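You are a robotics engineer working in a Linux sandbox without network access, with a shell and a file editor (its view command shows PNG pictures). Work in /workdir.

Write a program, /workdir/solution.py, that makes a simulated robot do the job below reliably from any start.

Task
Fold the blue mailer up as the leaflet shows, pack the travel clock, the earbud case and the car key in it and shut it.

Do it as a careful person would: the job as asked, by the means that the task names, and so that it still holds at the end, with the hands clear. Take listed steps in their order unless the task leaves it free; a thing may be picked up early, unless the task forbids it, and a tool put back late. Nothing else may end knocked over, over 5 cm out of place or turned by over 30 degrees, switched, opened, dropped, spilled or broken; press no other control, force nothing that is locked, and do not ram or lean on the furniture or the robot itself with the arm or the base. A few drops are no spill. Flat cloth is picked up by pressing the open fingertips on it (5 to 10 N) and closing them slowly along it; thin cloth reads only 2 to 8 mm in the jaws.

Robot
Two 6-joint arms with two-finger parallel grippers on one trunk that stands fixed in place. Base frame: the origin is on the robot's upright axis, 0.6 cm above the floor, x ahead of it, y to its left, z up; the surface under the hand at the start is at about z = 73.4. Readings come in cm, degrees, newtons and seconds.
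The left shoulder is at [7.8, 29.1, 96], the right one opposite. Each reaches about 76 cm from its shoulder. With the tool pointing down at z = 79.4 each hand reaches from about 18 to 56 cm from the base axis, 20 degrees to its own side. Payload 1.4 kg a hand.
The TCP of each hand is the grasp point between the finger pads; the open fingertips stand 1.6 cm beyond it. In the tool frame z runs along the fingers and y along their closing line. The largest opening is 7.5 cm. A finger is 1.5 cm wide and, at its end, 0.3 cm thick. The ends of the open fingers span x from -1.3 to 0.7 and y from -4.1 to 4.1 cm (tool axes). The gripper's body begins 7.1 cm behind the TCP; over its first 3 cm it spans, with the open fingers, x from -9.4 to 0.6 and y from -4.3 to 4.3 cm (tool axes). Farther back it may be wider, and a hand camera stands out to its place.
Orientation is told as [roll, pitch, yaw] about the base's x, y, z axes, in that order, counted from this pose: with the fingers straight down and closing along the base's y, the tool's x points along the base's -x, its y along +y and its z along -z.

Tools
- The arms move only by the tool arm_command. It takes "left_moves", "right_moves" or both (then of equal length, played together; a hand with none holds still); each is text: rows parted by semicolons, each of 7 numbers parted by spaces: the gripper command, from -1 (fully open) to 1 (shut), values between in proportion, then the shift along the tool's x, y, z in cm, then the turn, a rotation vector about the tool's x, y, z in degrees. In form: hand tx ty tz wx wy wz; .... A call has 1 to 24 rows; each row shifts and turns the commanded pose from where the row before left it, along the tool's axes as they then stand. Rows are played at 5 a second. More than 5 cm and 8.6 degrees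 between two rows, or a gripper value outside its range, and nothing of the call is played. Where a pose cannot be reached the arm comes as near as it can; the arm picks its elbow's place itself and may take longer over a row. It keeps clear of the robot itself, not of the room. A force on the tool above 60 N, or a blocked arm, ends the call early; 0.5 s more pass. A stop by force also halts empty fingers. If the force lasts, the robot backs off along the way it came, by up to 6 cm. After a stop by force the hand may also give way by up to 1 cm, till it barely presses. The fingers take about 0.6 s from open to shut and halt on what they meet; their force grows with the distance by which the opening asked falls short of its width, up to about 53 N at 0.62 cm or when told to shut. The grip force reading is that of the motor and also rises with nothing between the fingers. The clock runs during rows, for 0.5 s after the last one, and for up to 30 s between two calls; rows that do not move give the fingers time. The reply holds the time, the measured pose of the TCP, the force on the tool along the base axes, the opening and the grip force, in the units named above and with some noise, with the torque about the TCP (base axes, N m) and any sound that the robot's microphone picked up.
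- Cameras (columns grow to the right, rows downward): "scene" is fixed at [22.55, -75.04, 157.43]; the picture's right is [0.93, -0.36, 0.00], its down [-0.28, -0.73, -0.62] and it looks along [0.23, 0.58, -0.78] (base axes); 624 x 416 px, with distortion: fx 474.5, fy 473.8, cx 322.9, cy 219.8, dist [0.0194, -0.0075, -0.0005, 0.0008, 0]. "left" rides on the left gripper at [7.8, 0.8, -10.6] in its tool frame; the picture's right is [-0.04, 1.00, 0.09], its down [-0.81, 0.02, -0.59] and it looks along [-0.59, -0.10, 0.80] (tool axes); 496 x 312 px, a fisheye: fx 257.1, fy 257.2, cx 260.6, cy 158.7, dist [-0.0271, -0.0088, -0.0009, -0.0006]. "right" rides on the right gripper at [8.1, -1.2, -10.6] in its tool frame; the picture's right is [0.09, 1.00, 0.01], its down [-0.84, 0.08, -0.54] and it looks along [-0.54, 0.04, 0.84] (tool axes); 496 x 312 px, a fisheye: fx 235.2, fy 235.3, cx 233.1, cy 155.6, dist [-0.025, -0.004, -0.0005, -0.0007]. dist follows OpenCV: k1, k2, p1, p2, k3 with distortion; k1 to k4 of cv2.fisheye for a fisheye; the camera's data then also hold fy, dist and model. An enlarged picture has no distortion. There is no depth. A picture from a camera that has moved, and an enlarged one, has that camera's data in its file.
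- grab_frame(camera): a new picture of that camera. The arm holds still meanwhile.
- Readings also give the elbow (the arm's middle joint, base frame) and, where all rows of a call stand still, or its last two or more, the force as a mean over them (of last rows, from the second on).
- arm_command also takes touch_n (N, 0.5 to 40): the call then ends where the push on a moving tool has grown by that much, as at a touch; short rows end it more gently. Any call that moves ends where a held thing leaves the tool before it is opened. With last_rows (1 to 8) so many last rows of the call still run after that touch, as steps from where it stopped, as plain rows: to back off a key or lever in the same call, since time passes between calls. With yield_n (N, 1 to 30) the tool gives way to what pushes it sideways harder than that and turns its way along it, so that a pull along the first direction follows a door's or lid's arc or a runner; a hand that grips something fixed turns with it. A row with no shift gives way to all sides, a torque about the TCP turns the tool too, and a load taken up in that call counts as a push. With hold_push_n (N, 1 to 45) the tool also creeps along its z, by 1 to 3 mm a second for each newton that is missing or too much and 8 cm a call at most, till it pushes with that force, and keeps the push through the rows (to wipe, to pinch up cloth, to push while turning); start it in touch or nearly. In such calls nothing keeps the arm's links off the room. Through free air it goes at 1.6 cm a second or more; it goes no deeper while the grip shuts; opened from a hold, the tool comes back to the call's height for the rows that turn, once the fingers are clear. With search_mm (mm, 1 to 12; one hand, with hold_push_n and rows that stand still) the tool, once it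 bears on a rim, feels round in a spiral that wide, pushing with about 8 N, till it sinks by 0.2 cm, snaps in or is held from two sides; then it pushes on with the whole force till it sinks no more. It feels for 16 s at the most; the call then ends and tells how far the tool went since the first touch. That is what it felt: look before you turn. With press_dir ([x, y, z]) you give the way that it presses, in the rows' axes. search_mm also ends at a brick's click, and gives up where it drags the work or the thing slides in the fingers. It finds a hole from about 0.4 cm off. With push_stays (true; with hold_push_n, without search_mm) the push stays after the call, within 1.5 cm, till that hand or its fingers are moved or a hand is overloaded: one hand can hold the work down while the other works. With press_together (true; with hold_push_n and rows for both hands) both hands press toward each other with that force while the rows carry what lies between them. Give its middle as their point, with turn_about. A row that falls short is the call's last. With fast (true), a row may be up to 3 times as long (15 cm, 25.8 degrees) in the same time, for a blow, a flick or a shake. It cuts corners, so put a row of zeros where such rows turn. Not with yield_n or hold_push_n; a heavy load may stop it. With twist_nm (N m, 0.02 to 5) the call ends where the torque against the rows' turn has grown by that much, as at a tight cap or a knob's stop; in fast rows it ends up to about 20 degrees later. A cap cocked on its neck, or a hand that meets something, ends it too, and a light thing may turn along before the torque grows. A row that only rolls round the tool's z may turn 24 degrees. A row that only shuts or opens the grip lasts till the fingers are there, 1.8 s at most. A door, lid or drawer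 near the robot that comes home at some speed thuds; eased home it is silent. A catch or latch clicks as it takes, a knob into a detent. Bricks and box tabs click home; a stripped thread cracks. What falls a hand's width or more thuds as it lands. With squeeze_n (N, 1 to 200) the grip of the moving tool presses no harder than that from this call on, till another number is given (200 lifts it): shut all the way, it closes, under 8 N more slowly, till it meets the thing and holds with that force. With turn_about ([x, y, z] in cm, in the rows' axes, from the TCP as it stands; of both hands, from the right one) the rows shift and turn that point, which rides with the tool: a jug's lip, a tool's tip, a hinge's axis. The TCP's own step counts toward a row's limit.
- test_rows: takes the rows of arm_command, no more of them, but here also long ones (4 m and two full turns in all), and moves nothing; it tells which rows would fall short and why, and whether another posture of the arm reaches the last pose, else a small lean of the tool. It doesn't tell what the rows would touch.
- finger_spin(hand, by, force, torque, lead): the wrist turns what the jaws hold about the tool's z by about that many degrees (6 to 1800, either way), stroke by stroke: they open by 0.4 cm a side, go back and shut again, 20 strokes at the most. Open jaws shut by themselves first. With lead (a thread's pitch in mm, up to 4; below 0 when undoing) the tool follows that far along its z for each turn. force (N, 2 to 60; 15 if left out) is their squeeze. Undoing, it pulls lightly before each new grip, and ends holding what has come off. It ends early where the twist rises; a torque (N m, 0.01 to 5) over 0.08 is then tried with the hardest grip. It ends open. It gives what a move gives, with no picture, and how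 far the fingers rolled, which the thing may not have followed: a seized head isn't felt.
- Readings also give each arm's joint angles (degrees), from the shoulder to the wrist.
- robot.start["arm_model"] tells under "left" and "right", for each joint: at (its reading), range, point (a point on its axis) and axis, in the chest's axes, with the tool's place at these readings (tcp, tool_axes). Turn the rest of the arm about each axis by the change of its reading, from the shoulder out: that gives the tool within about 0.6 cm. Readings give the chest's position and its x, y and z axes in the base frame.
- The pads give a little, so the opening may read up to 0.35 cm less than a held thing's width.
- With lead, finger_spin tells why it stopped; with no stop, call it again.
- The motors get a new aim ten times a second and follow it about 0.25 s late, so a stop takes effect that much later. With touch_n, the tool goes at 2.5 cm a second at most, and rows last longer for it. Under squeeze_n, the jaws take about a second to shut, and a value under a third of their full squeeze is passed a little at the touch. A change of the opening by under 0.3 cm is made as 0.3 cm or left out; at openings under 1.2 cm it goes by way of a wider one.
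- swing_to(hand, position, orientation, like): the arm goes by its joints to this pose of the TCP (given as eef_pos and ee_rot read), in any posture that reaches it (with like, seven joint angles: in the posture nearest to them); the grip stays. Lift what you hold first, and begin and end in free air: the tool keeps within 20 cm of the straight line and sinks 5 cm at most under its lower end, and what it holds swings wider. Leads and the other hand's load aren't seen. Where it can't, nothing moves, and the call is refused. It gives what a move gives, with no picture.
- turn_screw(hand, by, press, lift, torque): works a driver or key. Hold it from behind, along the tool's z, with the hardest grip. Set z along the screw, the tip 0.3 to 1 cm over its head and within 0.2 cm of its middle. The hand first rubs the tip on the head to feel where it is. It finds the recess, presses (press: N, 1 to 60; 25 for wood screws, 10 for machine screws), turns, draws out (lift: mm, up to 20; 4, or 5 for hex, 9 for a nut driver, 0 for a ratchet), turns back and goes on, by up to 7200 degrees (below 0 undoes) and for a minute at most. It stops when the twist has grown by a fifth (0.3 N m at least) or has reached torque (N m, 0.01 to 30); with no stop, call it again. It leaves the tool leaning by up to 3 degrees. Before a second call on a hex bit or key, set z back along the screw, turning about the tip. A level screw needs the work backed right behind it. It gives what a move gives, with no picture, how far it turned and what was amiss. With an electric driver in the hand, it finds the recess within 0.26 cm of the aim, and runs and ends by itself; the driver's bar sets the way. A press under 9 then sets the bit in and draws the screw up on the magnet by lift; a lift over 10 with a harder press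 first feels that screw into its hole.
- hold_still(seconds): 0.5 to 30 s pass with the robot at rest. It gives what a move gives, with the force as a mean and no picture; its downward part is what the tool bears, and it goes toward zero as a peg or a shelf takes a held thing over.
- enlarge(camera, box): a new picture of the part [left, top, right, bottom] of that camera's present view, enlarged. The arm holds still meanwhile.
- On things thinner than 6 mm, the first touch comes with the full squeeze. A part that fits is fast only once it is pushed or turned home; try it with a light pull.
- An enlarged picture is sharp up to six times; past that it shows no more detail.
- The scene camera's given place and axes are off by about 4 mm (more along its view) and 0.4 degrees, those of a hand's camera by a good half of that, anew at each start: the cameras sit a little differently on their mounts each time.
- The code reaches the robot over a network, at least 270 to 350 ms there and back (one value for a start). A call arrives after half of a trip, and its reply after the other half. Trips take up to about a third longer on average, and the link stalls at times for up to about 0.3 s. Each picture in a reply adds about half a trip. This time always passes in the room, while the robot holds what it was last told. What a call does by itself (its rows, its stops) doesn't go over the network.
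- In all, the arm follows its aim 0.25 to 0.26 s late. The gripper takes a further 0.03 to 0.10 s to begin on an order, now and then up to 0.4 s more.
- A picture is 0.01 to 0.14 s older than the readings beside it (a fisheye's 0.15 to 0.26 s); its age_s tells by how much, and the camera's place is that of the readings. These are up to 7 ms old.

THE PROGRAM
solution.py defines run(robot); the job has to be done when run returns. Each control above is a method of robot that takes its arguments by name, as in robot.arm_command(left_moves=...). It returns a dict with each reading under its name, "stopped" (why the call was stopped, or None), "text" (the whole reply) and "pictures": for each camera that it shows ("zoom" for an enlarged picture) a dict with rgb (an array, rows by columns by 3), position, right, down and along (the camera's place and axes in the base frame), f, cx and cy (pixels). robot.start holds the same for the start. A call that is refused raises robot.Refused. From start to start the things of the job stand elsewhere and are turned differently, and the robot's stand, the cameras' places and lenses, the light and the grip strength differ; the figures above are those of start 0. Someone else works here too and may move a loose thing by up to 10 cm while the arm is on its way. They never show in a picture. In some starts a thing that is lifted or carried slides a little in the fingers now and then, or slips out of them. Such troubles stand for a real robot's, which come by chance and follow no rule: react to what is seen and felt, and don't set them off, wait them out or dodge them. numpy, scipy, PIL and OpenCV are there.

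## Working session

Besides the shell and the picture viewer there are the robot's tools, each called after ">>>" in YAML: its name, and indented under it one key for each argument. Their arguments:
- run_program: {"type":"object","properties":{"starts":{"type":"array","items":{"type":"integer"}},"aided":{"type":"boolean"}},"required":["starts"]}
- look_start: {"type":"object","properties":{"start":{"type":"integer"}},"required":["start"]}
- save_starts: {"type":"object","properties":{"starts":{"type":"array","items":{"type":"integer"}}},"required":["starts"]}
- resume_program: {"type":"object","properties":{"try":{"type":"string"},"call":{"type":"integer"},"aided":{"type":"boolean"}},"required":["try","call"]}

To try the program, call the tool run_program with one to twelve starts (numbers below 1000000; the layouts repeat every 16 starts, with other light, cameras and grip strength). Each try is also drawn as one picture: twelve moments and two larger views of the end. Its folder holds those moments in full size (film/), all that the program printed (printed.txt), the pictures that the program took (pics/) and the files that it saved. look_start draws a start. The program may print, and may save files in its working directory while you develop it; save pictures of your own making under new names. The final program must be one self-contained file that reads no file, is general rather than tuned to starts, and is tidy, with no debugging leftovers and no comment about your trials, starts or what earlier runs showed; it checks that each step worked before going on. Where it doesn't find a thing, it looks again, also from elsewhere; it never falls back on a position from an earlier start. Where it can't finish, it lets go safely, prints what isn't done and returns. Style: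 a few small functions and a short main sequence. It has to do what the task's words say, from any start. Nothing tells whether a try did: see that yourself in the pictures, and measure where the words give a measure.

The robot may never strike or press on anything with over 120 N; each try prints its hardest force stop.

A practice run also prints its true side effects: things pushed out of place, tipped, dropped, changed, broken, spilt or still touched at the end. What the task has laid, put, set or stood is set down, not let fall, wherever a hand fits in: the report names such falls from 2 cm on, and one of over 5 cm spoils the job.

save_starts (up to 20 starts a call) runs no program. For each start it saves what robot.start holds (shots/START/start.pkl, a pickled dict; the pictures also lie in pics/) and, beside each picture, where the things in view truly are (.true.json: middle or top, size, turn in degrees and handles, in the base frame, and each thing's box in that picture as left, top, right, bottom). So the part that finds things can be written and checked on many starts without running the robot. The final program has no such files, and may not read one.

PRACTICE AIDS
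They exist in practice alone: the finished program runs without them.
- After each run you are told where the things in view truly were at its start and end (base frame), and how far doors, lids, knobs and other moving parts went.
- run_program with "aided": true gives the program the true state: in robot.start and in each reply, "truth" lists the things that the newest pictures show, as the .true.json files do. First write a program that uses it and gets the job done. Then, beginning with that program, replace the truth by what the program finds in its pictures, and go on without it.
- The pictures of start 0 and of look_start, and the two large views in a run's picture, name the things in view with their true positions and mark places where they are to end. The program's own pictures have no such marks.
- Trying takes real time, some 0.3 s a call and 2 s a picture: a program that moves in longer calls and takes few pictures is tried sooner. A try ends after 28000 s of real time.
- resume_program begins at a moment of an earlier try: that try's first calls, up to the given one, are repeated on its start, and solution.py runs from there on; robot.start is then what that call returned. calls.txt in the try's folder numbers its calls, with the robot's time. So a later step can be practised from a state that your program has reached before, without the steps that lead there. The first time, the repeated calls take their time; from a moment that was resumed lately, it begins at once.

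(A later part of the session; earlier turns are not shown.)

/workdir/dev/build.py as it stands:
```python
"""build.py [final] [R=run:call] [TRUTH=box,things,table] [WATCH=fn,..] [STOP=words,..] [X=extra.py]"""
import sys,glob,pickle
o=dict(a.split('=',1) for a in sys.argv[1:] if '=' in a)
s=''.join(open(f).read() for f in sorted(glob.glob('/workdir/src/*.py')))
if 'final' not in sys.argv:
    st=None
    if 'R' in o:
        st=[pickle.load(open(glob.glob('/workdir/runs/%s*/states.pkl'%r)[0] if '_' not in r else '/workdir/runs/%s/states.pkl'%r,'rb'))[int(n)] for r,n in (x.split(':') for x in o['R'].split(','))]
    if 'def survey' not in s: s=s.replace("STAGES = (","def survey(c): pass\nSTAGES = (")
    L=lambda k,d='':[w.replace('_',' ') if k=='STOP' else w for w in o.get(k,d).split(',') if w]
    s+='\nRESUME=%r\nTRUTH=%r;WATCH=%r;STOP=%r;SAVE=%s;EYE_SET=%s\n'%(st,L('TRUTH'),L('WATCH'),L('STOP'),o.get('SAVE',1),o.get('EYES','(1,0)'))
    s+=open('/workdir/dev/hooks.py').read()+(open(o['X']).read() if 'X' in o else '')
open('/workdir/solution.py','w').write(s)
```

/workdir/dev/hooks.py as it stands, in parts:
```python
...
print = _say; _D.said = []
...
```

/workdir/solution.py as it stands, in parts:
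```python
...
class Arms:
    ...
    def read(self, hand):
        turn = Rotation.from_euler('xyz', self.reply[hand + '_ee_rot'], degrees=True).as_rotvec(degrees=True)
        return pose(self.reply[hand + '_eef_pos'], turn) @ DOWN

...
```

View /workdir/pics/a.png

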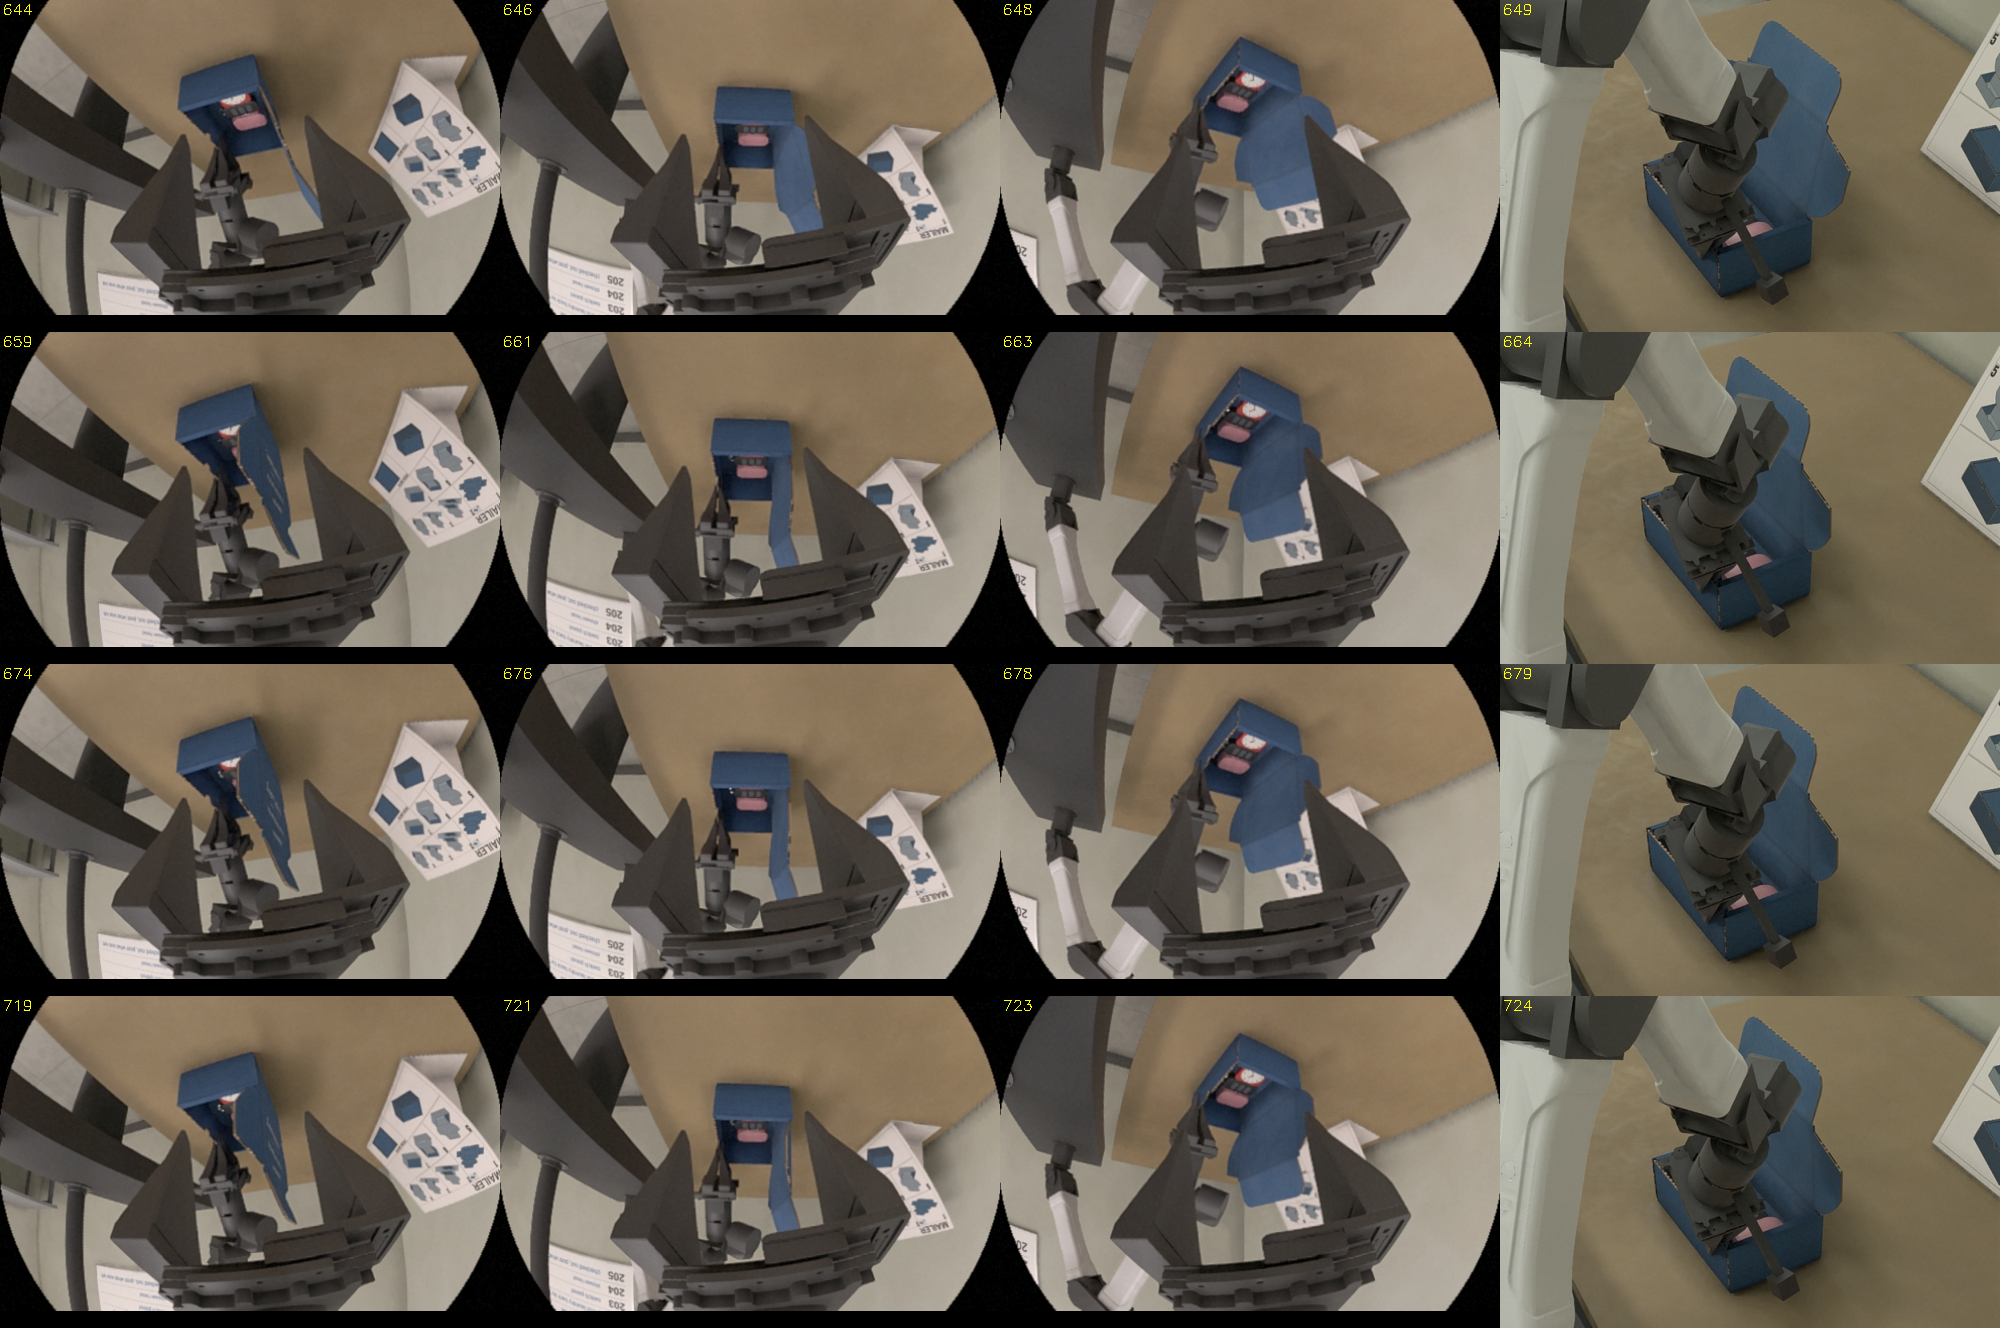

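```bash
cd /workdir; cat src/2_mailer.py; cat dev/hooks.py
```

```text
# ---------------------------------------------------------------- the mailer's model

Panel = namedtuple('Panel', 'parent pivot axis corners')


def cut_blank():
    """The panels of the flat blank. The names of the paired ones end in + or -, after the sign of their u."""
    def both(half):
        return np.array(half + [(-u, v) for u, v in half[::-1]])

    panels = {'base': Panel(None, (0, 0), (0, 0), both([(9.83, -5.9), (9.83, 5.9)])),
              'front': Panel('base', (0, -5.9), (-1, 0), both([(9.48, -12.19), (9.48, -5.9)])),
              'back': Panel('base', (0, 5.9), (1, 0), both([(9.48, 5.9), (9.48, 12.21)])),
              'lid': Panel('back', (0, 12.21), (1, 0), both([(8.72, 12.21), (8.72, 23.67)])),
              'flap': Panel('lid', (0, 23.67), (1, 0),
                            both([(8.26, 23.67), (8.26, 27.3), (7.97, 28.35), (7.1, 29.18), (6.05, 29.43)]))}
    ear = np.array([(9.48, 6.24), (14.6, 6.24), (15.03, 6.66), (15.03, 10.44), (12.5, 11.84), (9.48, 12)])
    wing = [(8.69, 12.54), (9.6, 12.67), (10.6, 13.08), (11.7, 13.95), (13, 15.45),
            (14.14, 17.38), (14.14, 21.15), (8.69, 23.03)]
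    for sign, s in (('+', 1), ('-', -1)):
        for name, parent, corners in (
                ('front ear', 'front', ear[::-1] * [1, -1]), ('back ear', 'back', ear), ('wing', 'lid', wing),
                ('outer', 'base', [(9.83, -6.06), (16.12, -6.06), (16.12, 6.06), (9.83, 6.06)]),
                ('top', 'outer' + sign, [(16.12, -5.66), (16.82, -5.63), (16.82, 5.63), (16.12, 5.66)]),
                ('inner', 'top' + sign, [(16.82, -5.63), (22.96, -5.32), (22.96, 5.32), (16.82, 5.63)])):
            panels[name + sign] = Panel(parent, (s * corners[0][0], 0), (0, -s), (np.array(corners) * [s, 1])[::s])
    return panels


def rim_of(corners, spacing):
    """Points along a polygon, each with its outward normal."""
    points, normals = [], []
    for a, b in zip(corners, np.roll(corners, -1, 0)):
        count = max(1, round(np.linalg.norm(b - a) / spacing))
        points += [[*(a + (b - a) * (i + .5) / count), 0] for i in range(count)]
        normals += [unit([b[1] - a[1], a[0] - b[0], 0])] * count
    return np.array(points), np.array(normals)


def outside(corners, points):
    """How far points lie outside a convex polygon; negative within it."""
    normals = unit((np.roll(corners, -1, 0) - corners)[:, ::-1] * [1, -1])
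    return (points[..., :2] @ normals.T - (corners * normals).sum(1)).max(-1)


def outline_of(panels):
    """Points along the cut edge of the flat blank, each with its outward normal."""
    points, normals = map(np.vstack, zip(*[rim_of(p.corners, .4) for p in panels]))
    free = np.min([outside(p.corners, points + d * normals) for p in panels for d in (.2, .9)], 0) > .1
    return points[free], normals[free]


def fill_of(corners):
    grid = np.array(list(product(range(-23, 24), range(-12, 30), [0])))
    return np.vstack([grid[outside(corners, grid) < -.3], rim_of(corners, 1)[0]])


def turn_of(panel):
    """The parts of a hinge's turn that go with 1, with its angle's cosine and with its sine."""
    none, quarter, half = [about([*panel.pivot, 0], np.array([*panel.axis, 0]) * angle) for angle in (0, 90, 180)]
    return np.dstack([none + half, none - half, 2 * quarter - none - half]) / 2


PANELS = cut_blank()
HINGES = list(PANELS)[1:]
TURNS = {name: turn_of(PANELS[name]) for name in HINGES}
OUTLINE, OUTWARD = outline_of(PANELS.values())
FILL = {name: fill_of(p.corners) for name, p in PANELS.items()}


def folded(angles):
    """Where the angles of the hinges, in their order, take the panels."""
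    frames = {'base': np.eye(4)}
    for name, angle in zip(HINGES, np.radians(angles)):
        frames[name] = frames[PANELS[name].parent] @ (TURNS[name] @ [1, np.cos(angle), np.sin(angle)])
    return np.array(list(frames.values()))


def fold(name, angles):
    return folded([angles.get(hinge, 0) for hinge in HINGES])[list(PANELS).index(name)]


def spot(name, angles, *point):
    """A point of the flat blank after folding; angles lists those of the hinges from the base out to its panel."""
    chain = [name]
    while len(chain) < len(angles):
        chain.insert(0, PANELS[chain[0]].parent)
    return apply(fold(name, dict(zip(chain, angles))), point)




# ======================= development hooks (not part of the final program)
import pickle, zlib, time as _time, traceback
np.set_printoptions(suppress=True, linewidth=200, precision=2)
_NAMES = {'front wall': 'front', 'back wall': 'back', 'lid': 'lid', 'tuck flap': 'flap'}
for _n, _s in (('left', '-'), ('right', '+')):
    _NAMES.update({_n + ' ' + a: b + _s for a, b in (('front ear', 'front ear'), ('back ear', 'back ear'), ('outer wall', 'outer'), ('wall top', 'top'), ('inner wall', 'inner'), ('lid wing', 'wing'))})
_SH = lambda n: {'front': 'F', 'back': 'B'}.get(n, n if n in ('lid', 'flap') else ''.join(w[0] for w in n.split()) + n[-1])
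class _D: n = 0; truth = {}; G = np.eye(4); states = {}; last = {}; stage = 0; looks = 0; log = []; c = None
_print = print
def _say(*a):
    _D.said.append(' '.join(map(str, a))); open('log.txt', 'w').write('\n'.join(_D.said) + '\n')
print = _say; _D.said = []
def _detail(*a):
    _D.log.append(' '.join(map(str, a))); open('detail.txt', 'w').write('\n'.join(_D.log) + '\n')
class _Robot:
    def __init__(s, r): s.r = r; s.start = r.start; s.Refused = r.Refused; s.take(r.start)
    def take(s, r):
        for t in r.get('truth') or []: _D.truth[t['name']] = dict(t, n=_D.n)
    def __getattr__(s, k):
        def f(**a):
            r = getattr(s.r, k)(**a); _D.n += 1
            if r.get('pictures'): s.take(r)
            if k == 'arm_command':
                extra = [l for l in r['text'].split('\n') if l and not l.startswith(('clock', 'left_', 'right_', 'chest', 'left joints', 'right joints', 'stops so', 'stopped in'))]
                if extra or r['stopped']: _say('   !! #%d' % _D.n, (r['stopped'] or '')[:100], [e[:190] for e in extra])
            return r
        return f
def _true_state():
    T = _D.truth
    if 'blue mailer' not in T: return None
    m = T['blue mailer']; A = [(0, 0)]; B = [m['centre'][:2]]
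    for n, p in {'back wall': (0, 5.9), 'front wall': (0, -5.9), 'left outer wall': (-9.83, 0), 'right outer wall': (9.83, 0)}.items():
        t = T.get('blue mailer ' + n)
        if t and t['n'] >= _D.since: A.append(p); B.append(t['pivot'][:2])
    A = np.array(A) @ [1, 1j]; B = np.array(B) @ [1, 1j]
    r = np.sum((B - B.mean()) * np.conj(A - A.mean())) + 40 * np.exp(1j * np.radians(m['yaw'])); r /= abs(r); p = B.mean() - r * A.mean()
    M = pose([p.real, p.imag, m['centre'][2] if m['tilt'] else (m['centre'][2] + m['foot_top_z'][0] + .15) / 2], [0, 0, np.angle(r, deg=True)])
    ang = {_NAMES[n[12:]]: t['now'] for n, t in T.items() if 'now' in t and t['n'] >= _D.since}
    things = {n: (apply(_D.G, T[n]['centre']), T[n]['yaw'] + 90 + yaw_of(_D.G), T[n]['tilt'], T[n]['size'], T[n]['n'] >= _D.since) for n in SIZES if n in T}
    return dict(box=_D.G @ M, angles=ang, tilt=m['tilt'], things=things)
_D.since = 0
def _pack(p):
    d = dict(p.data); d['rgb'] = cv2.imencode('.png', d['rgb'])[1]
    return dict(camera=p.camera, data=d, hands={h: tuple(k[:2]) for h, k in p.hands.items()})
def _plain(c):
    d = {k: v for k, v in c.__dict__.items() if k not in ('arms', 'scene', 'things', 'grasp')}
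    d['arms'] = dict(aim={h: tuple(k) for h, k in c.arms.aim.items()}, error=c.arms.error, reply={k: v for k, v in c.arms.reply.items() if k not in ('pictures', 'truth')})
    if hasattr(c, 'things'): d['things'] = {n: tuple(t) for n, t in c.things.items()}
    if getattr(c, 'grasp', None): d['grasp'] = tuple(c.grasp)
    d['scene'] = dict(c.scene.__dict__, data=dict(c.scene.data, rgb=c.scene.data['rgb'].shape), hands={h: tuple(k) for h, k in c.scene.hands.items()})
    d['scene'] = {k: v for k, v in d['scene'].items() if k in ('camera', 'data', 'hands', 'given', 'pose')}
    return pickle.loads(pickle.dumps(d))
def _restore(c, d):
    d = dict(d); a = d.pop('arms'); c.arms.aim = {h: Key(*k) for h, k in a['aim'].items()}; c.arms.error = a['error']; c.arms.reply = a['reply']
    c.scene = Picture.__new__(Picture); c.scene.__dict__.update(d.pop('scene')); c.scene.data = dict(c.scene.data, rgb=np.zeros(c.scene.data['rgb'], 'u1'))
    if 'things' in d: c.things = {n: Thing(*t[:3]) for n, t in d.pop('things').items()}
    if 'grasp' in d: c.grasp = Key(*d.pop('grasp'))
    c.__dict__.update(d)
def _checkpoint(c):
    _D.states[_D.n] = zlib.compress(pickle.dumps((_plain(c), {k: getattr(_D, k) for k in ('n', 'truth', 'G', 'last', 'stage', 'looks')})))
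    pickle.dump(_D.states, open('states.pkl', 'wb'))
_taken = []
_pinit = Picture.__init__
def _pi(s, *a, **k): _pinit(s, *a, **k); _taken.append(s)
Picture.__init__ = _pi
def _dump(tag, c, before, t):
    if SAVE: pickle.dump(dict(tag=tag, n=_D.n, pics=[_pack(p) for p in _taken], before=before, after=_plain(c), truth=t), open('L%03d_%s.pkl' % (_D.looks, tag.replace(' ', '_')), 'wb'))
    _D.looks += 1; _taken.clear()
def _true_things(c, t, names=None):
    for n, v in t['things'].items():
        if v[4] and (names is None or n in names): c.things[n] = Thing(n, v[0][:2], v[1])
_look = getattr(Cell, 'look', None)
def _dlook(c, *a, **k):
    before = _plain(c); _D.since = _D.n; _taken.clear(); t0 = _time.process_time()
    fail = None
    try: _look(c, *a, **k)
    except Stuck as e: fail = e
    t = _true_state()
    if 'box' in TRUTH: c.box = t['box'].copy(); c.box[2, 3] = c.level; c.angles.update(t['angles'])
    if 'things' in TRUTH: _true_things(c, t)
    ang = t['angles'] if t else c.angles
    ch = {n: a for n, a in ang.items() if abs(a - _D.last.get(n, 0)) > 2.5}; _D.last.update(ch)
    err = ''
    if t and 'box' not in TRUTH:
        e = change(t['box'], c.box)[[0, 1, 5]]
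        err = (' ERR %s' % e.round(1) if (np.abs(e) > [.25, .25, 1.2]).any() else '') + ''.join(' ERR %s=%.0f(%.0f)' % (_SH(n), c.angles[n], a) for n, a in ang.items() if abs(a - c.angles[n]) > 7 and n[:3] not in ('top', 'inn'))
    line = '  #%d (%.1f %.1f %.0f)%s %s%s' % (_D.n, *c.box[:2, 3], yaw_of(c.box), ' tilt%d' % t['tilt'] if t and t['tilt'] > 1 else '', ' '.join('%s=%.0f' % (_SH(n), a) for n, a in sorted(ch.items())), err)
    if t and _D.tag.startswith(('pack', 'make')): line += ' ' + ' '.join('%s%s y%.0f t%d' % (n[-4:], apply(inv(t['box']), v[0]).round(1), (v[1] - yaw_of(t['box'])) % 180, v[2]) for n, v in t['things'].items() if np.abs(apply(inv(t['box']), v[0])).max() < 12)
    _say(_D.tag, line); _detail('LOOK', line); _dump(_D.tag, c, before, t); _checkpoint(c)
    if fail: raise fail
Cell.look = _dlook; _D.tag = 'start'
_go = Cell.go
def _dgo(c, role, *keys, **k):
    try: return _go(c, role, *keys, **k)
    finally:
        f = traceback.extract_stack()[-2]; h = c.hand(role); r = c.arms.reply
        if f.name != "travel":
            tip = apply(inv(c.box) @ c.arms.pose(h), TIP) * [-1 if c.mirrored else 1, 1, 1]; extra = ''
            if f.name in WATCH:
                _D.since = _D.n; c.overview(); t = _true_state(); _taken.pop()
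                if t: extra = ' | %s t%d ' % (numbers(inv(c.box) @ t['box'])[[0, 1, 2, 5]].round(1), t['tilt']) + ' '.join('%s=%.0f' % (_SH(n), a) for n, a in sorted(t['angles'].items()) if abs(a - _D.last.get(n, 0)) > 1.5)
            _detail('#%d' % _D.n, f.name, role, 'tip', tip.round(1), 'lag', change(c.arms.aim[h].pose, c.arms.read(h)).round(1), 'F', r[h + '_ft_force'], 'gap', r[h + '_finger_gap'], extra)
Cell.go = _dgo
_work = work
def work(c, *steps, **k):
    def wrap(s):
        def do(c):
            _D.tag = s.what.replace('the ', '').replace("'", '')[:22] + ('~' if c.mirrored else ''); _detail('STEP', _D.tag)
            if any(w in s.what for w in STOP): raise SystemExit
            s.do(c)
        return s._replace(do=do)
    _work(c, *map(wrap, steps), **k)
_calibrate = calibrate
def _dcal(c):
    try: _calibrate(c)
    finally:
        t = _true_state()
        if t and c.box is not None: _D.G = c.box @ inv(t['box']); _say('cal', change(t['box'], c.box)[[0, 1, 2, 5]], c.arms.error['left'][:6].round(1), c.arms.error['right'][:6].round(1), '#%d' % _D.n)
        _dump('cal', c, None, _true_state())
_survey = survey
def survey(c, *a):
    before = _plain(c); _D.since = _D.n; _taken.clear()
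    try: _survey(c, *a)
    finally:
        t = _true_state(); _dump('survey', c, before, t)
        if not a: _D.stage += 1; _checkpoint(c)
        _say('survey #%d %.1f' % (_D.n, c.ahead), *['%s(%.0f %.0f)' % (n[-4:], *v.place) for n, v in c.things.items()])
        for n in (a[0] if a else SIZES):
            if n in c.things: _thing_err(c, t, n, .8, 12)
def _thing_err(c, t, name, far, turn):
    if t and name in t['things']:
        v = t['things'][name]; e = (c.things[name].place - v[0][:2]).round(1), round(turn_between(c.things[name], Thing(name, 0, v[1])))
        if np.abs(e[0]).max() > far or abs(e[1]) > turn: _say('   ERR', name, *e)
_closely = look_closely
def look_closely(c, name, *a):
    before = _plain(c); _D.since = _D.n; _taken.clear()
    try: return _closely(c, name, *a)
    finally:
        t = _true_state(); _dump('close ' + name, c, before, t); _thing_err(c, t, name, .4, 6)
def _stage(i, f):
    def g(c):
        if i >= _D.stage: _D.stage = i; {calibrate: _dcal, _survey: survey}.get(f, f)(c)
    return g
STAGES = tuple((w, _stage(i, f)) for i, (w, f) in enumerate(STAGES))
_run = run; _cinit = Cell.__init__
def _ci(c, robot):
    if RESUME:
        d, e = min((pickle.loads(zlib.decompress(r)) for r in RESUME), key=lambda s: abs(s[0]['arms']['reply']['clock'] - robot.start['clock']) / 5 + sum(np.abs(np.subtract(s[0]['arms']['reply'][h + '_eef_pos'], robot.start[h + '_eef_pos'])).sum() for h in HANDS)); robot.start = dict(d['arms']['reply'], pictures=dict.fromkeys(HANDS, dict(position=[0, 0, 0], right=[1, 0, 0], down=[0, 1, 0], along=[0, 0, 1])))
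    _cinit(c, robot); _D.c = c
    if RESUME:
        _restore(c, d)
        for k, v in e.items(): setattr(_D, k, v)
Cell.__init__ = _ci
def run(robot):
    try: main(Cell(_Robot(robot))) if 'main' in globals() else _run(_Robot(robot))
    except SystemExit: print('dev stop')
    except Exception as e: print(repr(e), [(f.name, f.line[:60]) for f in traceback.extract_tb(e.__traceback__)[-4:]])
    _print(_D.said[-1][:300])
def peek(c, tag='', *cams):
    _D.since = _D.n; c.overview()
    for h in cams: Picture(c.arms, c.hand(h))
    t = _true_state(); r = c.arms.reply; m = [-1 if c.mirrored else 1, 1, 1]
    print(tag, numbers(inv(c.box) @ t['box'])[[0, 1, 2, 5]].round(1), ' '.join('%s=%.0f' % (_SH(n), a) for n, a in sorted(t['angles'].items()) if abs(a - _D.last.get(n, 0)) > 1.5),
          *[(ro, (m * apply(inv(c.box) @ c.arms.pose(c.hand(ro)), TIP)).round(1).tolist(), r[c.hand(ro) + '_ft_force'], r[c.hand(ro) + '_finger_gap']) for ro in 'r'])
```

```bash
cd /workdir; cat src/5_cell.py; sed -n '/^def make_room/,/^def fold_wing/p' src/8_pack.py; sed -n '/^def hold_front/,/^def [a-z_]*(c):/p' src/7_fold.py | head -60; sed -n '/^Key/,/^class /p' src/1_arm.py
```

```text
# ---------------------------------------------------------------- the work cell

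# Places of the left hand's camera, each with the point that it looks at; z is counted from the table.
EYES = {'front': ((23, 31, 30), (40, 5, 4)), 'side': ((38, 39, 25), (40, 11, 0)), 'rear': ((51, 33, 26), (42, 6, 2)),
        'far': ((28, 48, 27), (40, 8, 3)), 'top': ((35, 9, 31), (36, 0, 0))}


class Cell:
    """What is known of the table and the mailer, and the hands' moves in the mailer's frame."""

    def __init__(self, robot):
        self.arms, self.random = Arms(robot), np.random.default_rng(0)
        self.box, self.angles, self.mirrored = None, dict.fromkeys(HINGES, 0.), False
        self.level = 74.  # height of the card on the table; a first guess till it is measured
        self.ahead = 0.  # how much farther out the table's edge makes the arms work
        self.held, self.grasp = dict.fromkeys(HANDS), None
        self.count = Counter()  # how often those steps were done that the cameras cannot vouch for
        self.scene, self.seen, self.table, self.things = None, None, None, {}
        self.mounts = {h: inv(self.arms.read(h)) @ given_pose(robot.start['pictures'][h]) for h in HANDS}

    def hand(self, role):
        return role if role in HANDS else HANDS[(role == 'r') != self.mirrored]

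    def hinge(self, name):
        return name.translate(str.maketrans('+-', '-+')) if self.mirrored else name

    def angle(self, name):
        return self.angles[self.hinge(name)]

    def expect(self, angles):
        self.angles.update({self.hinge(name): angle for name, angle in angles.items()})

    def station(self, x, y, yaw):
        T = pose([x + self.ahead, y, self.level], [0, 0, yaw])
        return MIRROR_Y @ T @ MIRROR_X if self.mirrored else T

    def card(self):
        """Points all over the mailer."""
        return np.vstack([apply(self.box @ fold(name, self.angles), FILL[name]) for name in PANELS])

    def placed(self, role, k, box=None):
        """A key in the base frame. Keys for 'l' and 'r' come in the mailer's frame, unlike 'left' and 'right'."""
        if role in HANDS:
            return k
        M = (self.box if box is None else box) @ (MIRROR_X if self.mirrored else np.eye(4))
        return Key(M @ k.pose @ (MIRROR_Y if self.mirrored else np.eye(4)), k.gap, M[:3, :3] @ k.push)

    def go(self, role, *keys, **options):
        return self.arms.move({self.hand(role): [self.placed(role, k) for k in keys]}, **options)

    def follow(self, role, *keys):
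        """Go through keys against a changing load: what the soft joints fall short by is added to the next command."""
        hand, most = self.hand(role), np.repeat([2.5, 8], 3)
        for k in keys:
            self.go(role, k, step=1)
            short = change(self.arms.pose(hand), self.placed(role, k).pose)
            self.arms.trim[hand] = np.clip(self.arms.trim[hand] + .8 * short, -most, most)

    def ease(self, role, *keys, box=None):
        """How well a hand gets to all these keys; below zero it does not."""
        hand, worst = self.hand(role), 9
        for k in keys:
            T = self.placed(role, k, box).pose
            worst = min(worst, margin(hand, T, self.arms.error[hand][:6]) / 4 - 1)
            worst = min(worst, room_to_chest(balls(hand, T, k.gap)) - 1.5) if worst > 0 else worst
        return worst

    def free_way(self, hand, k):
        """The stops on a way to a key through free air: the straight way if it is clear, else a detour."""
        other, start = HANDS[hand == 'left'], self.arms.pose(hand)
        neighbour = balls(other, self.arms.pose(other), self.arms.gap(other))
        card = cKDTree([[0, 0, 0]] if self.box is None else self.card())

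        def room(T):
            B = balls(hand, T, max(k.gap, self.arms.gap(hand)))
            return min(room_to_chest(B), room_between(B, neighbour), (card.query(B)[0] - RADII).min(),
                       (B[:, 2] - RADII).min() - self.level - 1.5, 66 + self.ahead - (B[:, 0] + RADII).max(),
                       margin(hand, T, self.arms.error[hand][:6]) / 3 + 2)

        def lack(stops):
            worst = 0
            for T in (T for A, B in zip([start] + stops, stops) for T in between(hand, A, B, 3, 12)):
                wanted = min(2.5, *(free + .2 * distance(T, end) @ [1, .2] for end, free in ends)) - .4
                if (worst := max(worst, wanted - room(T))) >= least:
                    break
            return worst
        ends, way, least = [(T, room(T)) for T in (start, k.pose)], None, 2
        straight = between(hand, start, k.pose, 3, 12)
        for scatter in np.arange(150) ** .6:
            via = changed(straight[self.random.integers(len(straight))],
                          scatter * self.random.normal([0, 0, .3, 0, 0, 0], [.6] * 3 + [1] * 3))
            stops = [via, k.pose] if scatter else [k.pose]
            if least > 0 and (short := lack(stops)) < least:
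                way, least = stops, short
        if way is None:
            raise Stuck('no free way for the %s hand' % hand)
        return way

    def travel(self, role, k, make_way=True):
        """Go to a key through free air. The other hand first steps aside if it is in the way."""
        hand, k = self.hand(role), self.placed(role, k)
        other = HANDS[hand == 'left']
        room = room_between(balls(hand, k.pose, k.gap), balls(other, self.arms.pose(other), 7.5))
        if room < 4 and make_way and not self.held[other]:
            self.stand_by(other, 'far')
        self.go(hand, *[Key(T, k.gap) for T in self.free_way(hand, k)], step=4.5, wait=1)
        self.arms.sync(hand)

    def let_go(self, role):
        """Open the jaws a little and draw the tool back along itself. A thing that they carry is lowered first."""
        hand = self.hand(role)
        if self.held[hand] in self.things and self.arms.gap(hand) > 1:
            here = Key(self.arms.pose(hand))
            self.go(hand, shifted(here, 0, 0, self.level + .6 - apply(here.pose, TIP)[2]), step=1, touch_n=8)
        here = Key(self.arms.pose(hand), min(7.5, self.arms.gap(hand) + (2.5 if self.arms.gap(hand) > .1 else 0)))
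        self.held[hand] = None
        back = max((by for by in (2, 4, 6, 7.5) if self.ease(hand, drawn_back(here, by)) > -1), default=0)
        self.go(hand, here, here, here, drawn_back(here, back), squeeze_n=200)

    def gaze(self, hand, eye, target):
        """The key at which a hand's camera stands at the eye and sees the target past its fingertips."""
        camera = looking(*np.multiply([eye, target], [1, SIDE[hand], 1]) + [self.ahead, 0, self.level])
        return Key(camera @ pose(turn=[0, -17, 0]) @ pose(turn=[0, 0, 90]) @ inv(self.mounts[hand]), 7.5)

    def stand_by(self, role, eye='front'):
        hand = self.hand(role)
        if self.held[hand]:
            self.let_go(hand)
        self.travel(hand, self.gaze(hand, *EYES[eye]), eye == 'top')

    def check_grip(self, role, what, least=.1, most=.5):
        if not least < self.arms.gap(self.hand(role)) < most:
            raise Stuck('the %s is not in the jaws' % what)
        self.held[self.hand(role)] = what

    def overview(self):
        """The scene camera's picture, enlarged round the mailer."""
        pixels = self.scene.pixels(np.vstack([self.card() + [x, y, 0] for x, y in product((-4, 4), repeat=2)]))
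        size = self.scene.data['rgb'].shape[1::-1]
        return Picture(self.arms, 'scene', np.clip([pixels.min(0), pixels.max(0)], 0, size).ravel().tolist())

    def views(self, hands, eyes):
        """Pictures from those of the named places that the hands get to."""
        pictures = []
        for hand, eye in product(hands, eyes):
            with suppress(Stuck):
                self.stand_by(hand, eye)
                pictures.append(Picture(self.arms, hand))
        return pictures

    def look(self):
        """Bring the mailer's pose and angles in line with what the free hands' cameras and the scene camera see."""
        free = sorted((h for h in HANDS if not self.held[h]), key=lambda h: -self.arms.pose(h)[2, 3])
        for eyes, enough in ((('rear', 'side', 'front')[len(free) - 1:], .65), (('rear', 'far', 'front'), .5)):
            pictures = self.views(free, eyes) + [self.overview()]
            if max(self.angles.values()) < 10 and (blank := find_blank(pictures, self.level)) is not None:
                self.seen = state_of(blank, self.angles)
            evidence = Evidence(pictures, apply(self.box, [0, 3, 5]), self.level)
            expected = state_of(self.box, self.angles)
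            self.seen[2] += 360 * round((expected[2] - self.seen[2]) / 360)
            state = fit_state(evidence, self.seen, expected)
            self.box = pose([*state[:2], self.level], [0, 0, state[2]])
            if evidence.share(state) > enough:
                self.seen, self.angles = state, dict(zip(HINGES, state[3:]))
                return
        raise Stuck('the mailer cannot be made out')


def calibration_views(c, hand, count=18):
    """Pictures of the flat blank from poses like those that the folding will use."""
    here, keys, outline = Picture(c.arms, hand), [], apply(c.box, OUTLINE[::5])
    height, width = here.data['rgb'].shape[:2]
    for attempt in range(6000):
        x, y, z, lean_x, lean_y, head = c.random.uniform([28, -10, 8, -45, -10, 60], [50, 28, 22, 10, 60, 230])
        k = key([x, y * SIDE[hand], z + c.level], (lean_x, lean_y * SIDE[hand]), head * SIDE[hand], 7.5)
        pixels = here.pixels(outline, k.pose @ c.mounts[hand]) / [width, height]
        in_view = (np.abs(pixels - [.5, .25]) < [.42, .25]).all(1).mean()
        if len(keys) < count and in_view > .55 - attempt / 8000 and c.ease(hand, k) > 1.5:
            keys.append(k)
    pictures = [here]
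    while keys:
        keys.sort(key=lambda k: -distance(k.pose, c.arms.pose(hand)) @ [2, 1])
        c.travel(hand, keys.pop())
        pictures.append(Picture(c.arms, hand))
    c.stand_by(hand)
    return pictures


def calibrate(c):
    """Find the blank, and measure on it where the hands and the cameras truly are."""
    for _ in range(3):
        pictures = c.views(HANDS, ['rear']) + c.views(HANDS, ['side', 'far', 'front'])
        c.scene = Picture(c.arms, 'scene')
        c.box = find_blank(pictures + [c.scene], c.level)
        if c.box is None:
            continue
        pictures += [c.overview()] + calibration_views(c, 'left') + calibration_views(c, 'right') + [c.scene]
        for reaches in ((40, 30, 20, 12, 8, 5, 3, 3), (10, 5, 3, 3)):
            c.box, agreeing = fit_errors(c.arms, pictures, c.box, reaches)
        c.level, c.seen = c.box[2, 3], state_of(c.box, c.angles)
        if agreeing > .75:
            return
    raise Stuck('the flat mailer could not be made out')


def make_room(c):
    """Wedge the things off the side wall with the fingertips, as the lid's wing comes down there."""
    def at(u, z, gap=0):
        return key([u, .2, z], (-18, -24), -90, gap, -1)
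    release_front(c)
    role = max('lr', key=lambda role: c.ease(role, at(7, 9), at(8.7, 1.1)))
    c.travel(role, at(7, 9))
    c.go(role, at(8.1, 5), at(8.7, 3), at(8.7, 1.1), *[at(8.6, 1.1, 1.3)] * 5, at(8.1, 3, 1.3), at(7, 9, 1.3), step=.7)
    c.count['room', c.mirrored] += 1


# ---------------------------------------------------------------- the lid

UPRIGHT = 88  # the back wall's angle between the locked side walls


def lid_angle(c, far):
    """The lid's angle that, with the back wall upright, puts a point this far up the lid where it is seen."""
    return c.angle('lid') + (c.angle('back') - UPRIGHT) * (1 + 6.3 / far)


def fold_wing(c):
def hold_front(c, force=4):
    """The left hand holds the front wall upright, and by it the mailer. Returns that hold as a key."""
    hand = c.hand('l')
    if c.held[hand] != 'mailer' or c.arms.gap(hand) < .1:
        release_front(c)
        pinch(c, 'l', 'front wall', FRONT_HOLD, c.angle('front'), 60)
        c.go('l', *[grip(*FRONT_HOLD, a)._replace(push=(0, 0, -4))
                    for a in np.linspace(max(60, c.angle('front')), 90, 5)], wait=1)
        c.expect({'front': 89})
        if not at_station(c, FACING, 1.3, 3):
            carry(c, 'l', grip(*FRONT_HOLD, 90), FACING)
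        c.held[hand], c.grasp = 'mailer', c.placed('l', grip(*FRONT_HOLD, 90))
        c.go(hand, c.grasp._replace(push=(0, 0, -min(force, 10))), wait=1)
        c.look()
    hold = c.grasp._replace(push=(0, 0, -force))
    c.go(hand, hold)
    return hold


def fold_ear(c, wall):
    """Sweep an ear round with the fingertips, so far that it springs back to a right angle."""
    name, postures, way = wall + ' ear+', np.array(EAR_POSTURES[wall]), 1 if wall == 'back' else -1

    def at(angle, off=0, away=0):
        *lean, head = [np.interp(angle, postures[:, 0], column) for column in postures.T[1:]]
        v, u = off * cs(max(angle, 0))
        point = spot(name, [np.clip(c.angle(wall), 80, 88), angle], 13.9, 8.9 * way, -.5)
        return key(point + [u + away, v * way, .6 * away], lean, head)
    hold_front(c)
    start = np.clip(c.angle(name), -50, 70)
    c.travel('r', at(start, 2.5, 6))
    c.go('r', at(start, 2.5), wait=1)
    c.go('r', *[at(a) for a in np.linspace(start, 169 + 3 * way, 17)], wait=2)
    c.go('r', *[at(a) for a in np.linspace(150, 80, 5)], at(80, 0, 8))
    c.expect({name: 89})


def side_handle(outer):
    return np.insert([9.83, 0] + 6.99 * cs(outer), 1, -1.5), 0, -90, 15


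def prise_side(c):
Key = namedtuple('Key', 'pose gap push', defaults=(0, (0, 0, 0)))


def key(point, lean=(0, 0), head=-90, gap=0, finger=0, push=(0, 0, 0)):
    """A pose by its fingertips' place (finger +-1: one finger's), the tool's lean and the way its camera stands out."""
    T = pose(point, [-lean[1], lean[0], 0]) @ pose(turn=[0, 0, head + 180]) @ DOWN
    return Key(T @ pose(-TIP - [0, finger * gap / 2, 0]), gap, push)


def on(T, k):
    return k._replace(pose=T @ k.pose)


def shifted(k, *by):
    return on(pose(by), k)


def opened(k, gap):
    return Key(k.pose, gap)


def drawn_back(k, by):
    return Key(k.pose @ pose([0, 0, -by]), k.gap)


class Arms:
```

```bash
cd /workdir; cp solution.py solution_final_v2.py; rm -rf src_bak_15; cp -r src src_bak_15; cd dev; python3 build.py WATCH=fold_wing,shut SAVE=0 && python3 -c "import ast;ast.parse(open('/workdir/solution.py').read());print('ok')"; cd ..; grep -h "fold lids wing" runs/10[1-7]*/log.txt runs/09*/log.txt 2>/dev/null | cut -c1-110 | tail -70
```

```text
ok
fold lids wing~   #778 (40.7 -0.4 -90) w-=92 ERR [ 0.2 -0.1  1.2]
fold lids wing   #788 (40.7 -0.5 -90) 
fold lids wing   #799 (41.0 -0.4 -90)  ERR w-=101(92)
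fold lids wing   #814 (41.2 -0.3 -89) lid=-4 w+=92 ERR [0.1 0.3 0.1] ERR w-=100(92)
fold lids wing   #718 (39.5 0.2 -89) 
fold lids wing   #733 (39.5 0.5 -89) lid=-7 w+=92
fold lids wing~   #743 (39.6 0.4 -90) 
fold lids wing~   #754 (40.0 0.4 -90) 
fold lids wing~   #769 (40.0 0.3 -91) lid=-2 w-=93
fold lids wing   #605 (40.0 -0.5 -91) 
fold lids wing   #620 (40.0 -0.4 -91) lid=-4 w+=92
fold lids wing~   #630 (40.0 -0.6 -91) 
fold lids wing~   #641 (40.3 -0.6 -91) 
fold lids wing~   #656 (40.3 -0.6 -92) w-=92
fold lids wing~   #678 (40.8 -0.3 -89) 
fold lids wing~   #693 (40.7 -0.5 -90) lid=-7 w-=92
fold lids wing   #703 (40.7 -0.5 -90) 
fold lids wing   #714 (41.0 -0.3 -90) 
fold lids wing   #729 (41.0 -0.2 -89) lid=-2 w+=93 ERR [0.  0.3 0.1]
fold lids wing~   #615 (40.1 0.2 -90) 
fold lids wing~   #630 (40.1 0.2 -89) lid=-2 w-=92
fold lids wing   #640 (40.1 0.3 -89) flap=-7
fold lids wing   #651 (40.1 0.5 -89) 
fold lids wing   #666 (40.3 0.5 -89) w+=93
fold lids wing~   #608 (39.8 -0.2 -90) 
fold lids wing~   #623 (39.8 -0.2 -91) lid=-4 w-=92
fold lids wing   #633 (39.8 -0.2 -90) 
fold lids wing   #644 (40.0 0.0 -90) 
fold lids wing   #659 (40.1 0.1 -90) w+=92
fold lids wing   #610 (39.6 0.5 -90)  ERR [ 0.   0.3 -0.2]
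fold lids wing   #625 (39.6 0.3 -90) lid=-4 w+=93
fold lids wing~   #635 (39.6 0.0 -91) flap=-6
fold lids wing~   #646 (39.6 0.0 -91) 
fold lids wing~   #661 (39.6 -0.2 -91) w-=91
fold lids wing   #618 (40.3 0.5 -92) B=90 ERR [ 0.1  0.3 -0.3]
fold lids wing   #633 (40.3 0.5 -91) lid=-3 w+=93 ERR [0.1 0.3 0.1]
fold lids wing~   #643 (40.3 0.2 -91) flap=-8
fold lids wing~   #654 (40.6 0.2 -91) 
fold lids wing~   #669 (40.1 -0.8 -93) lid=2 w-=31 ERR w+=100(92)
fold lids wing~   #684 (40.1 -0.5 -92) lid=-2 w-=93
fold lids wing~   #636 (40.2 -0.1 -90) 
fold lids wing~   #651 (40.2 -0.3 -90) lid=-2 w-=92 ERR [ 0.  -0.3  1. ]
fold lids wing   #661 (40.2 -0.1 -91) flap=-12
fold lids wing   #672 (40.3 0.0 -91) 
fold lids wing   #687 (40.5 0.1 -90) w+=92
fold lids wing   #670 (40.5 -0.5 -90)  ERR lid=-4(-12)
fold lids wing   #685 (40.6 -0.5 -90) lid=-4 w+=93
fold lids wing~   #695 (40.6 -0.5 -90) 
fold lids wing~   #706 (40.7 -0.8 -91) 
fold lids wing~   #721 (40.8 -0.8 -91) w-=93
fold lids wing~   #616 (40.6 -0.2 -89) 
fold lids wing~   #631 (40.7 -0.2 -89) lid=-2 w-=93
fold lids wing   #641 (40.7 -0.2 -89) 
fold lids wing   #652 (41.0 0.0 -89) 
fold lids wing   #667 (41.4 0.0 -89) w+=93 ERR [ 0.5  0.2 -0. ]
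fold lids wing~   #650 (40.0 0.7 -90) 
fold lids wing~   #665 (40.0 0.7 -89) lid=-3 w-=92
fold lids wing   #675 (40.0 0.7 -89) flap=-7
fold lids wing   #686 (40.2 0.9 -89) 
fold lids wing   #701 (40.2 0.9 -89) w+=93 ERR w-=100(92)
fold lids wing~   #731 (40.0 0.2 -90) 
fold lids wing~   #746 (40.0 0.2 -91) lid=-3 w-=93
fold lids wing   #756 (40.2 0.3 -90) 
fold lids wing   #767 (40.2 0.3 -90) 
fold lids wing   #782 (40.2 0.4 -90) w+=93
fold lids wing~   #984 (40.8 -0.1 -90) 
fold lids wing~   #999 (40.9 -0.1 -90) lid=-3 w-=92
fold lids wing   #1009 (40.9 -0.1 -89) flap=-6
fold lids wing   #1021 (39.9 0.3 -89) 
fold lids wing   #1036 (39.9 0.3 -89) w+=93
```

>>> run_program:
  starts: [73,82]
  aided: true

```text
start 73: the program ran to its end; ended at 1523 s after 830 calls; force stops 0; side effects: none; picture: runs/109_start73/film.png
truly, at the start (base frame, cm): blue mailer middle [45.7, -8.9, 74.5], turned -32.0 degrees; travel clock middle [33.7, 18.9, 75.3], turned 125.0 degrees; blue mailer inside top [45.9, -8.6, 74.7], turned -32.0 degrees; earbud case middle [45.5, 25.3, 75.5], turned 83.0 degrees; car key middle [28.8, -40.8, 75.2], turned -50.0 degrees; blue mailer left inner wall middle [28.9, 1.7, 74.5], turned to 0.0 degrees (shut 90.0, open 0.0); blue mailer left back ear middle [40.2, 5.1, 74.5], turned to 0.0 degrees (shut 90.0, open 0.0); blue mailer left wall top middle [31.8, -0.1, 74.5], turned to 0.0 degrees (shut 90.0, open 0.0); blue mailer left lid wing middle [46.0, 12.2, 74.5], turned to 0.0 degrees (shut 90.0, open 0.0); blue mailer left outer wall middle [34.7, -2.0, 74.5], turned to -0.0 degrees (shut 90.0, open 0.0); blue mailer left front ear middle [30.7, -10.0, 74.5], turned to -0.0 degrees (shut 90.0, open 0.0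); blue mailer front wall middle [40.9, -16.5, 74.5], turned to 0.0 degrees (shut 90.0, open 0.0); blue mailer back wall middle [50.6, -1.2, 74.5], turned to -0.0 degrees (shut 90.0, open 0.0); blue mailer lid middle [55.3, 6.3, 74.5], turned to -0.0 degrees (shut 90.0, open 0.0); blue mailer tuck flap middle [59.8, 13.5, 74.5], turned to -0.0 degrees (shut 90.0, open 0.0); blue mailer right front ear middle [51.2, -22.9, 74.5], turned to -0.0 degrees (shut 90.0, open 0.0)
truly, at the end (base frame, cm): blue mailer middle [41.8, 0.2, 74.5], turned -90.0 degrees; blue mailer left wall top middle [41.7, 9.8, 80.9], turned to 83.0 degrees (shut 90.0, open 0.0); blue mailer right wall top middle [41.8, -9.3, 80.9], turned to 81.8 degrees (shut 90.0, open 0.0); blue mailer right outer wall middle [41.8, -9.6, 77.7], turned to 89.6 degrees (shut 90.0, open 0.0); blue mailer left outer wall middle [41.7, 10.1, 77.7], turned to 89.6 degrees (shut 90.0, open 0.0); blue mailer right lid wing middle [41.9, -8.3, 78.3], turned to 94.2 degrees (shut 90.0, open 0.0); blue mailer right inner wall middle [41.8, -8.9, 77.8], turned to 97.5 degrees (shut 90.0, open 0.0); blue mailer left inner wall middle [41.7, 9.4, 77.8], turned to 96.3 degrees (shut 90.0, open 0.0); blue mailer front wall middle [35.8, 0.2, 77.7], turned to 89.2 degrees (shut 90.0, open 0.0); blue mailer lid middle [41.8, 0.2, 80.6], turned to 91.1 degrees (shut 90.0, open 0.0); blue mailer tuck flap middle [36.1, 0.2, 77.6], turned to 88.5 degrees (shut 90.0, open 0.0); blue mailer back wall middle [47.6, 0.3, 77.7], turned to 91.2 degrees (shut 90.0, open 0.0)
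truly, parts that move: blue mailer left inner wall turns from 90 (shut) to 0 (open) degrees: 0 at the start, 0 to 101 on the way, 96.3 at the end; blue mailer left back ear turns from 90 (shut) to 0 (open) degrees: 0 at the start, -78.9 to 162.6 on the way, 89.5 at the end; blue mailer left wall top turns from 90 (shut) to 0 (open) degrees: 0 at the start, -1.2 to 98.9 on the way, 83 at the end; blue mailer left lid wing turns from 90 (shut) to 0 (open) degrees: 0 at the start, 0 to 172 on the way, 94.8 at the end; blue mailer left outer wall turns from 90 (shut) to 0 (open) degrees: -0 at the start, -0 to 90.4 on the way, 89.6 at the end; blue mailer left front ear turns from 90 (shut) to 0 (open) degrees: -0 at the start, -0 to 164.3 on the way, 89.5 at the end; blue mailer front wall turns from 90 (shut) to 0 (open) degrees: 0 at the start, 0 to 91.2 on the way, 89.2 at the end; blue mailer back wall turns from 90 (shut) to 0 (open) degrees: -0 at the start, -0.2 to 161.7 on the way, 91.2 at the end
The mailer is folded, packed and shut.

start 82: the program ran to its end; ended at 1541 s after 795 calls; force stops 0; side effects: none; picture: runs/109_start82/film.png
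truly, at the start (base frame, cm): blue mailer middle [41.0, -8.5, 74.6], turned 156.0 degrees; travel clock middle [41.0, 29.2, 75.3], turned 43.0 degrees; blue mailer inside top [40.8, -8.8, 74.7], turned 156.0 degrees; earbud case middle [32.4, -47.2, 75.4], turned -59.0 degrees; car key middle [48.2, 14.0, 75.3], turned 43.0 degrees; blue mailer lid middle [33.6, -24.8, 74.6], turned to -0.0 degrees (shut 90.0, open 0.0); blue mailer back wall middle [37.2, -16.7, 74.6], turned to -0.0 degrees (shut 90.0, open 0.0); blue mailer right front ear middle [33.6, 4.6, 74.6], turned to -0.0 degrees (shut 90.0, open 0.0); blue mailer right inner wall middle [22.8, -0.3, 74.6], turned to 0.0 degrees (shut 90.0, open 0.0); blue mailer right wall top middle [25.9, -1.7, 74.6], turned to 0.0 degrees (shut 90.0, open 0.0); blue mailer right outer wall middle [29.1, -3.1, 74.6], turned to -0.0 degrees (shut 90.0, open 0.0); blue mailer right lid wing middle [23.5, -20.4, 74.6], turned to 0.0 degrees (shut 90.0, open 0.0); blue mailer tuck flap middle [30.1, -32.6, 74.6], turned to -0.0 degrees (shut 90.0, open 0.0); blue mailer right back ear middle [26.2, -11.6, 74.6], turned to 0.0 degrees (shut 90.0, open 0.0); blue mailer left lid wing middle [43.6, -29.4, 74.6], turned to 0.0 degrees (shut 90.0, open 0.0); blue mailer left back ear middle [48.3, -21.6, 74.6], turned to 0.0 degrees (shut 90.0, open 0.0)
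truly, at the end (base frame, cm): blue mailer middle [40.0, -1.0, 74.6], turned -94.0 degrees; blue mailer right wall top middle [39.4, -10.5, 80.9], turned to 87.1 degrees (shut 90.0, open 0.0); blue mailer left wall top middle [40.6, 8.5, 80.9], turned to 81.1 degrees (shut 90.0, open 0.0); blue mailer right outer wall middle [39.4, -10.9, 77.7], turned to 89.6 degrees (shut 90.0, open 0.0); blue mailer right lid wing middle [39.5, -9.5, 78.3], turned to 94.7 degrees (shut 90.0, open 0.0); blue mailer right inner wall middle [39.4, -10.2, 77.8], turned to 92.3 degrees (shut 90.0, open 0.0); blue mailer left outer wall middle [40.6, 8.8, 77.7], turned to 89.6 degrees (shut 90.0, open 0.0); blue mailer left lid wing middle [40.6, 7.5, 78.3], turned to 92.6 degrees (shut 90.0, open 0.0); blue mailer left inner wall middle [40.6, 8.1, 77.9], turned to 98.2 degrees (shut 90.0, open 0.0); blue mailer lid middle [40.0, -1.0, 80.6], turned to 91.1 degrees (shut 90.0, open 0.0); blue mailer front wall middle [34.1, -0.7, 77.7], turned to 89.2 degrees (shut 90.0, open 0.0); blue mailer tuck flap middle [34.4, -0.7, 77.6], turned to 88.5 degrees (shut 90.0, open 0.0); blue mailer back wall middle [45.8, -1.4, 77.7], turned to 91.2 degrees (shut 90.0, open 0.0)
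truly, parts that move: blue mailer lid turns from 90 (shut) to 0 (open) degrees: -0 at the start, -33.4 to 91.1 on the way, 91.1 at the end; blue mailer back wall turns from 90 (shut) to 0 (open) degrees: -0 at the start, -0 to 161.5 on the way, 91.2 at the end; blue mailer right front ear turns from 90 (shut) to 0 (open) degrees: -0 at the start, -0 to 165.2 on the way, 89.5 at the end; blue mailer right inner wall turns from 90 (shut) to 0 (open) degrees: 0 at the start, 0 to 111.5 on the way, 92.3 at the end; blue mailer right wall top turns from 90 (shut) to 0 (open) degrees: 0 at the start, 0 to 99.2 on the way, 87.1 at the end; blue mailer right outer wall turns from 90 (shut) to 0 (open) degrees: -0 at the start, -0 to 90.4 on the way, 89.6 at the end; blue mailer right lid wing turns from 90 (shut) to 0 (open) degrees: 0 at the start, 0 to 172 on the way, 94.7 at the end; blue mailer tuck flap turns from 90 (shut) to 0 (open) degrees: -0 at the start, -39.3 to 121.2 on the way, 88.5 at the end
The mailer is folded, packed and shut.
```

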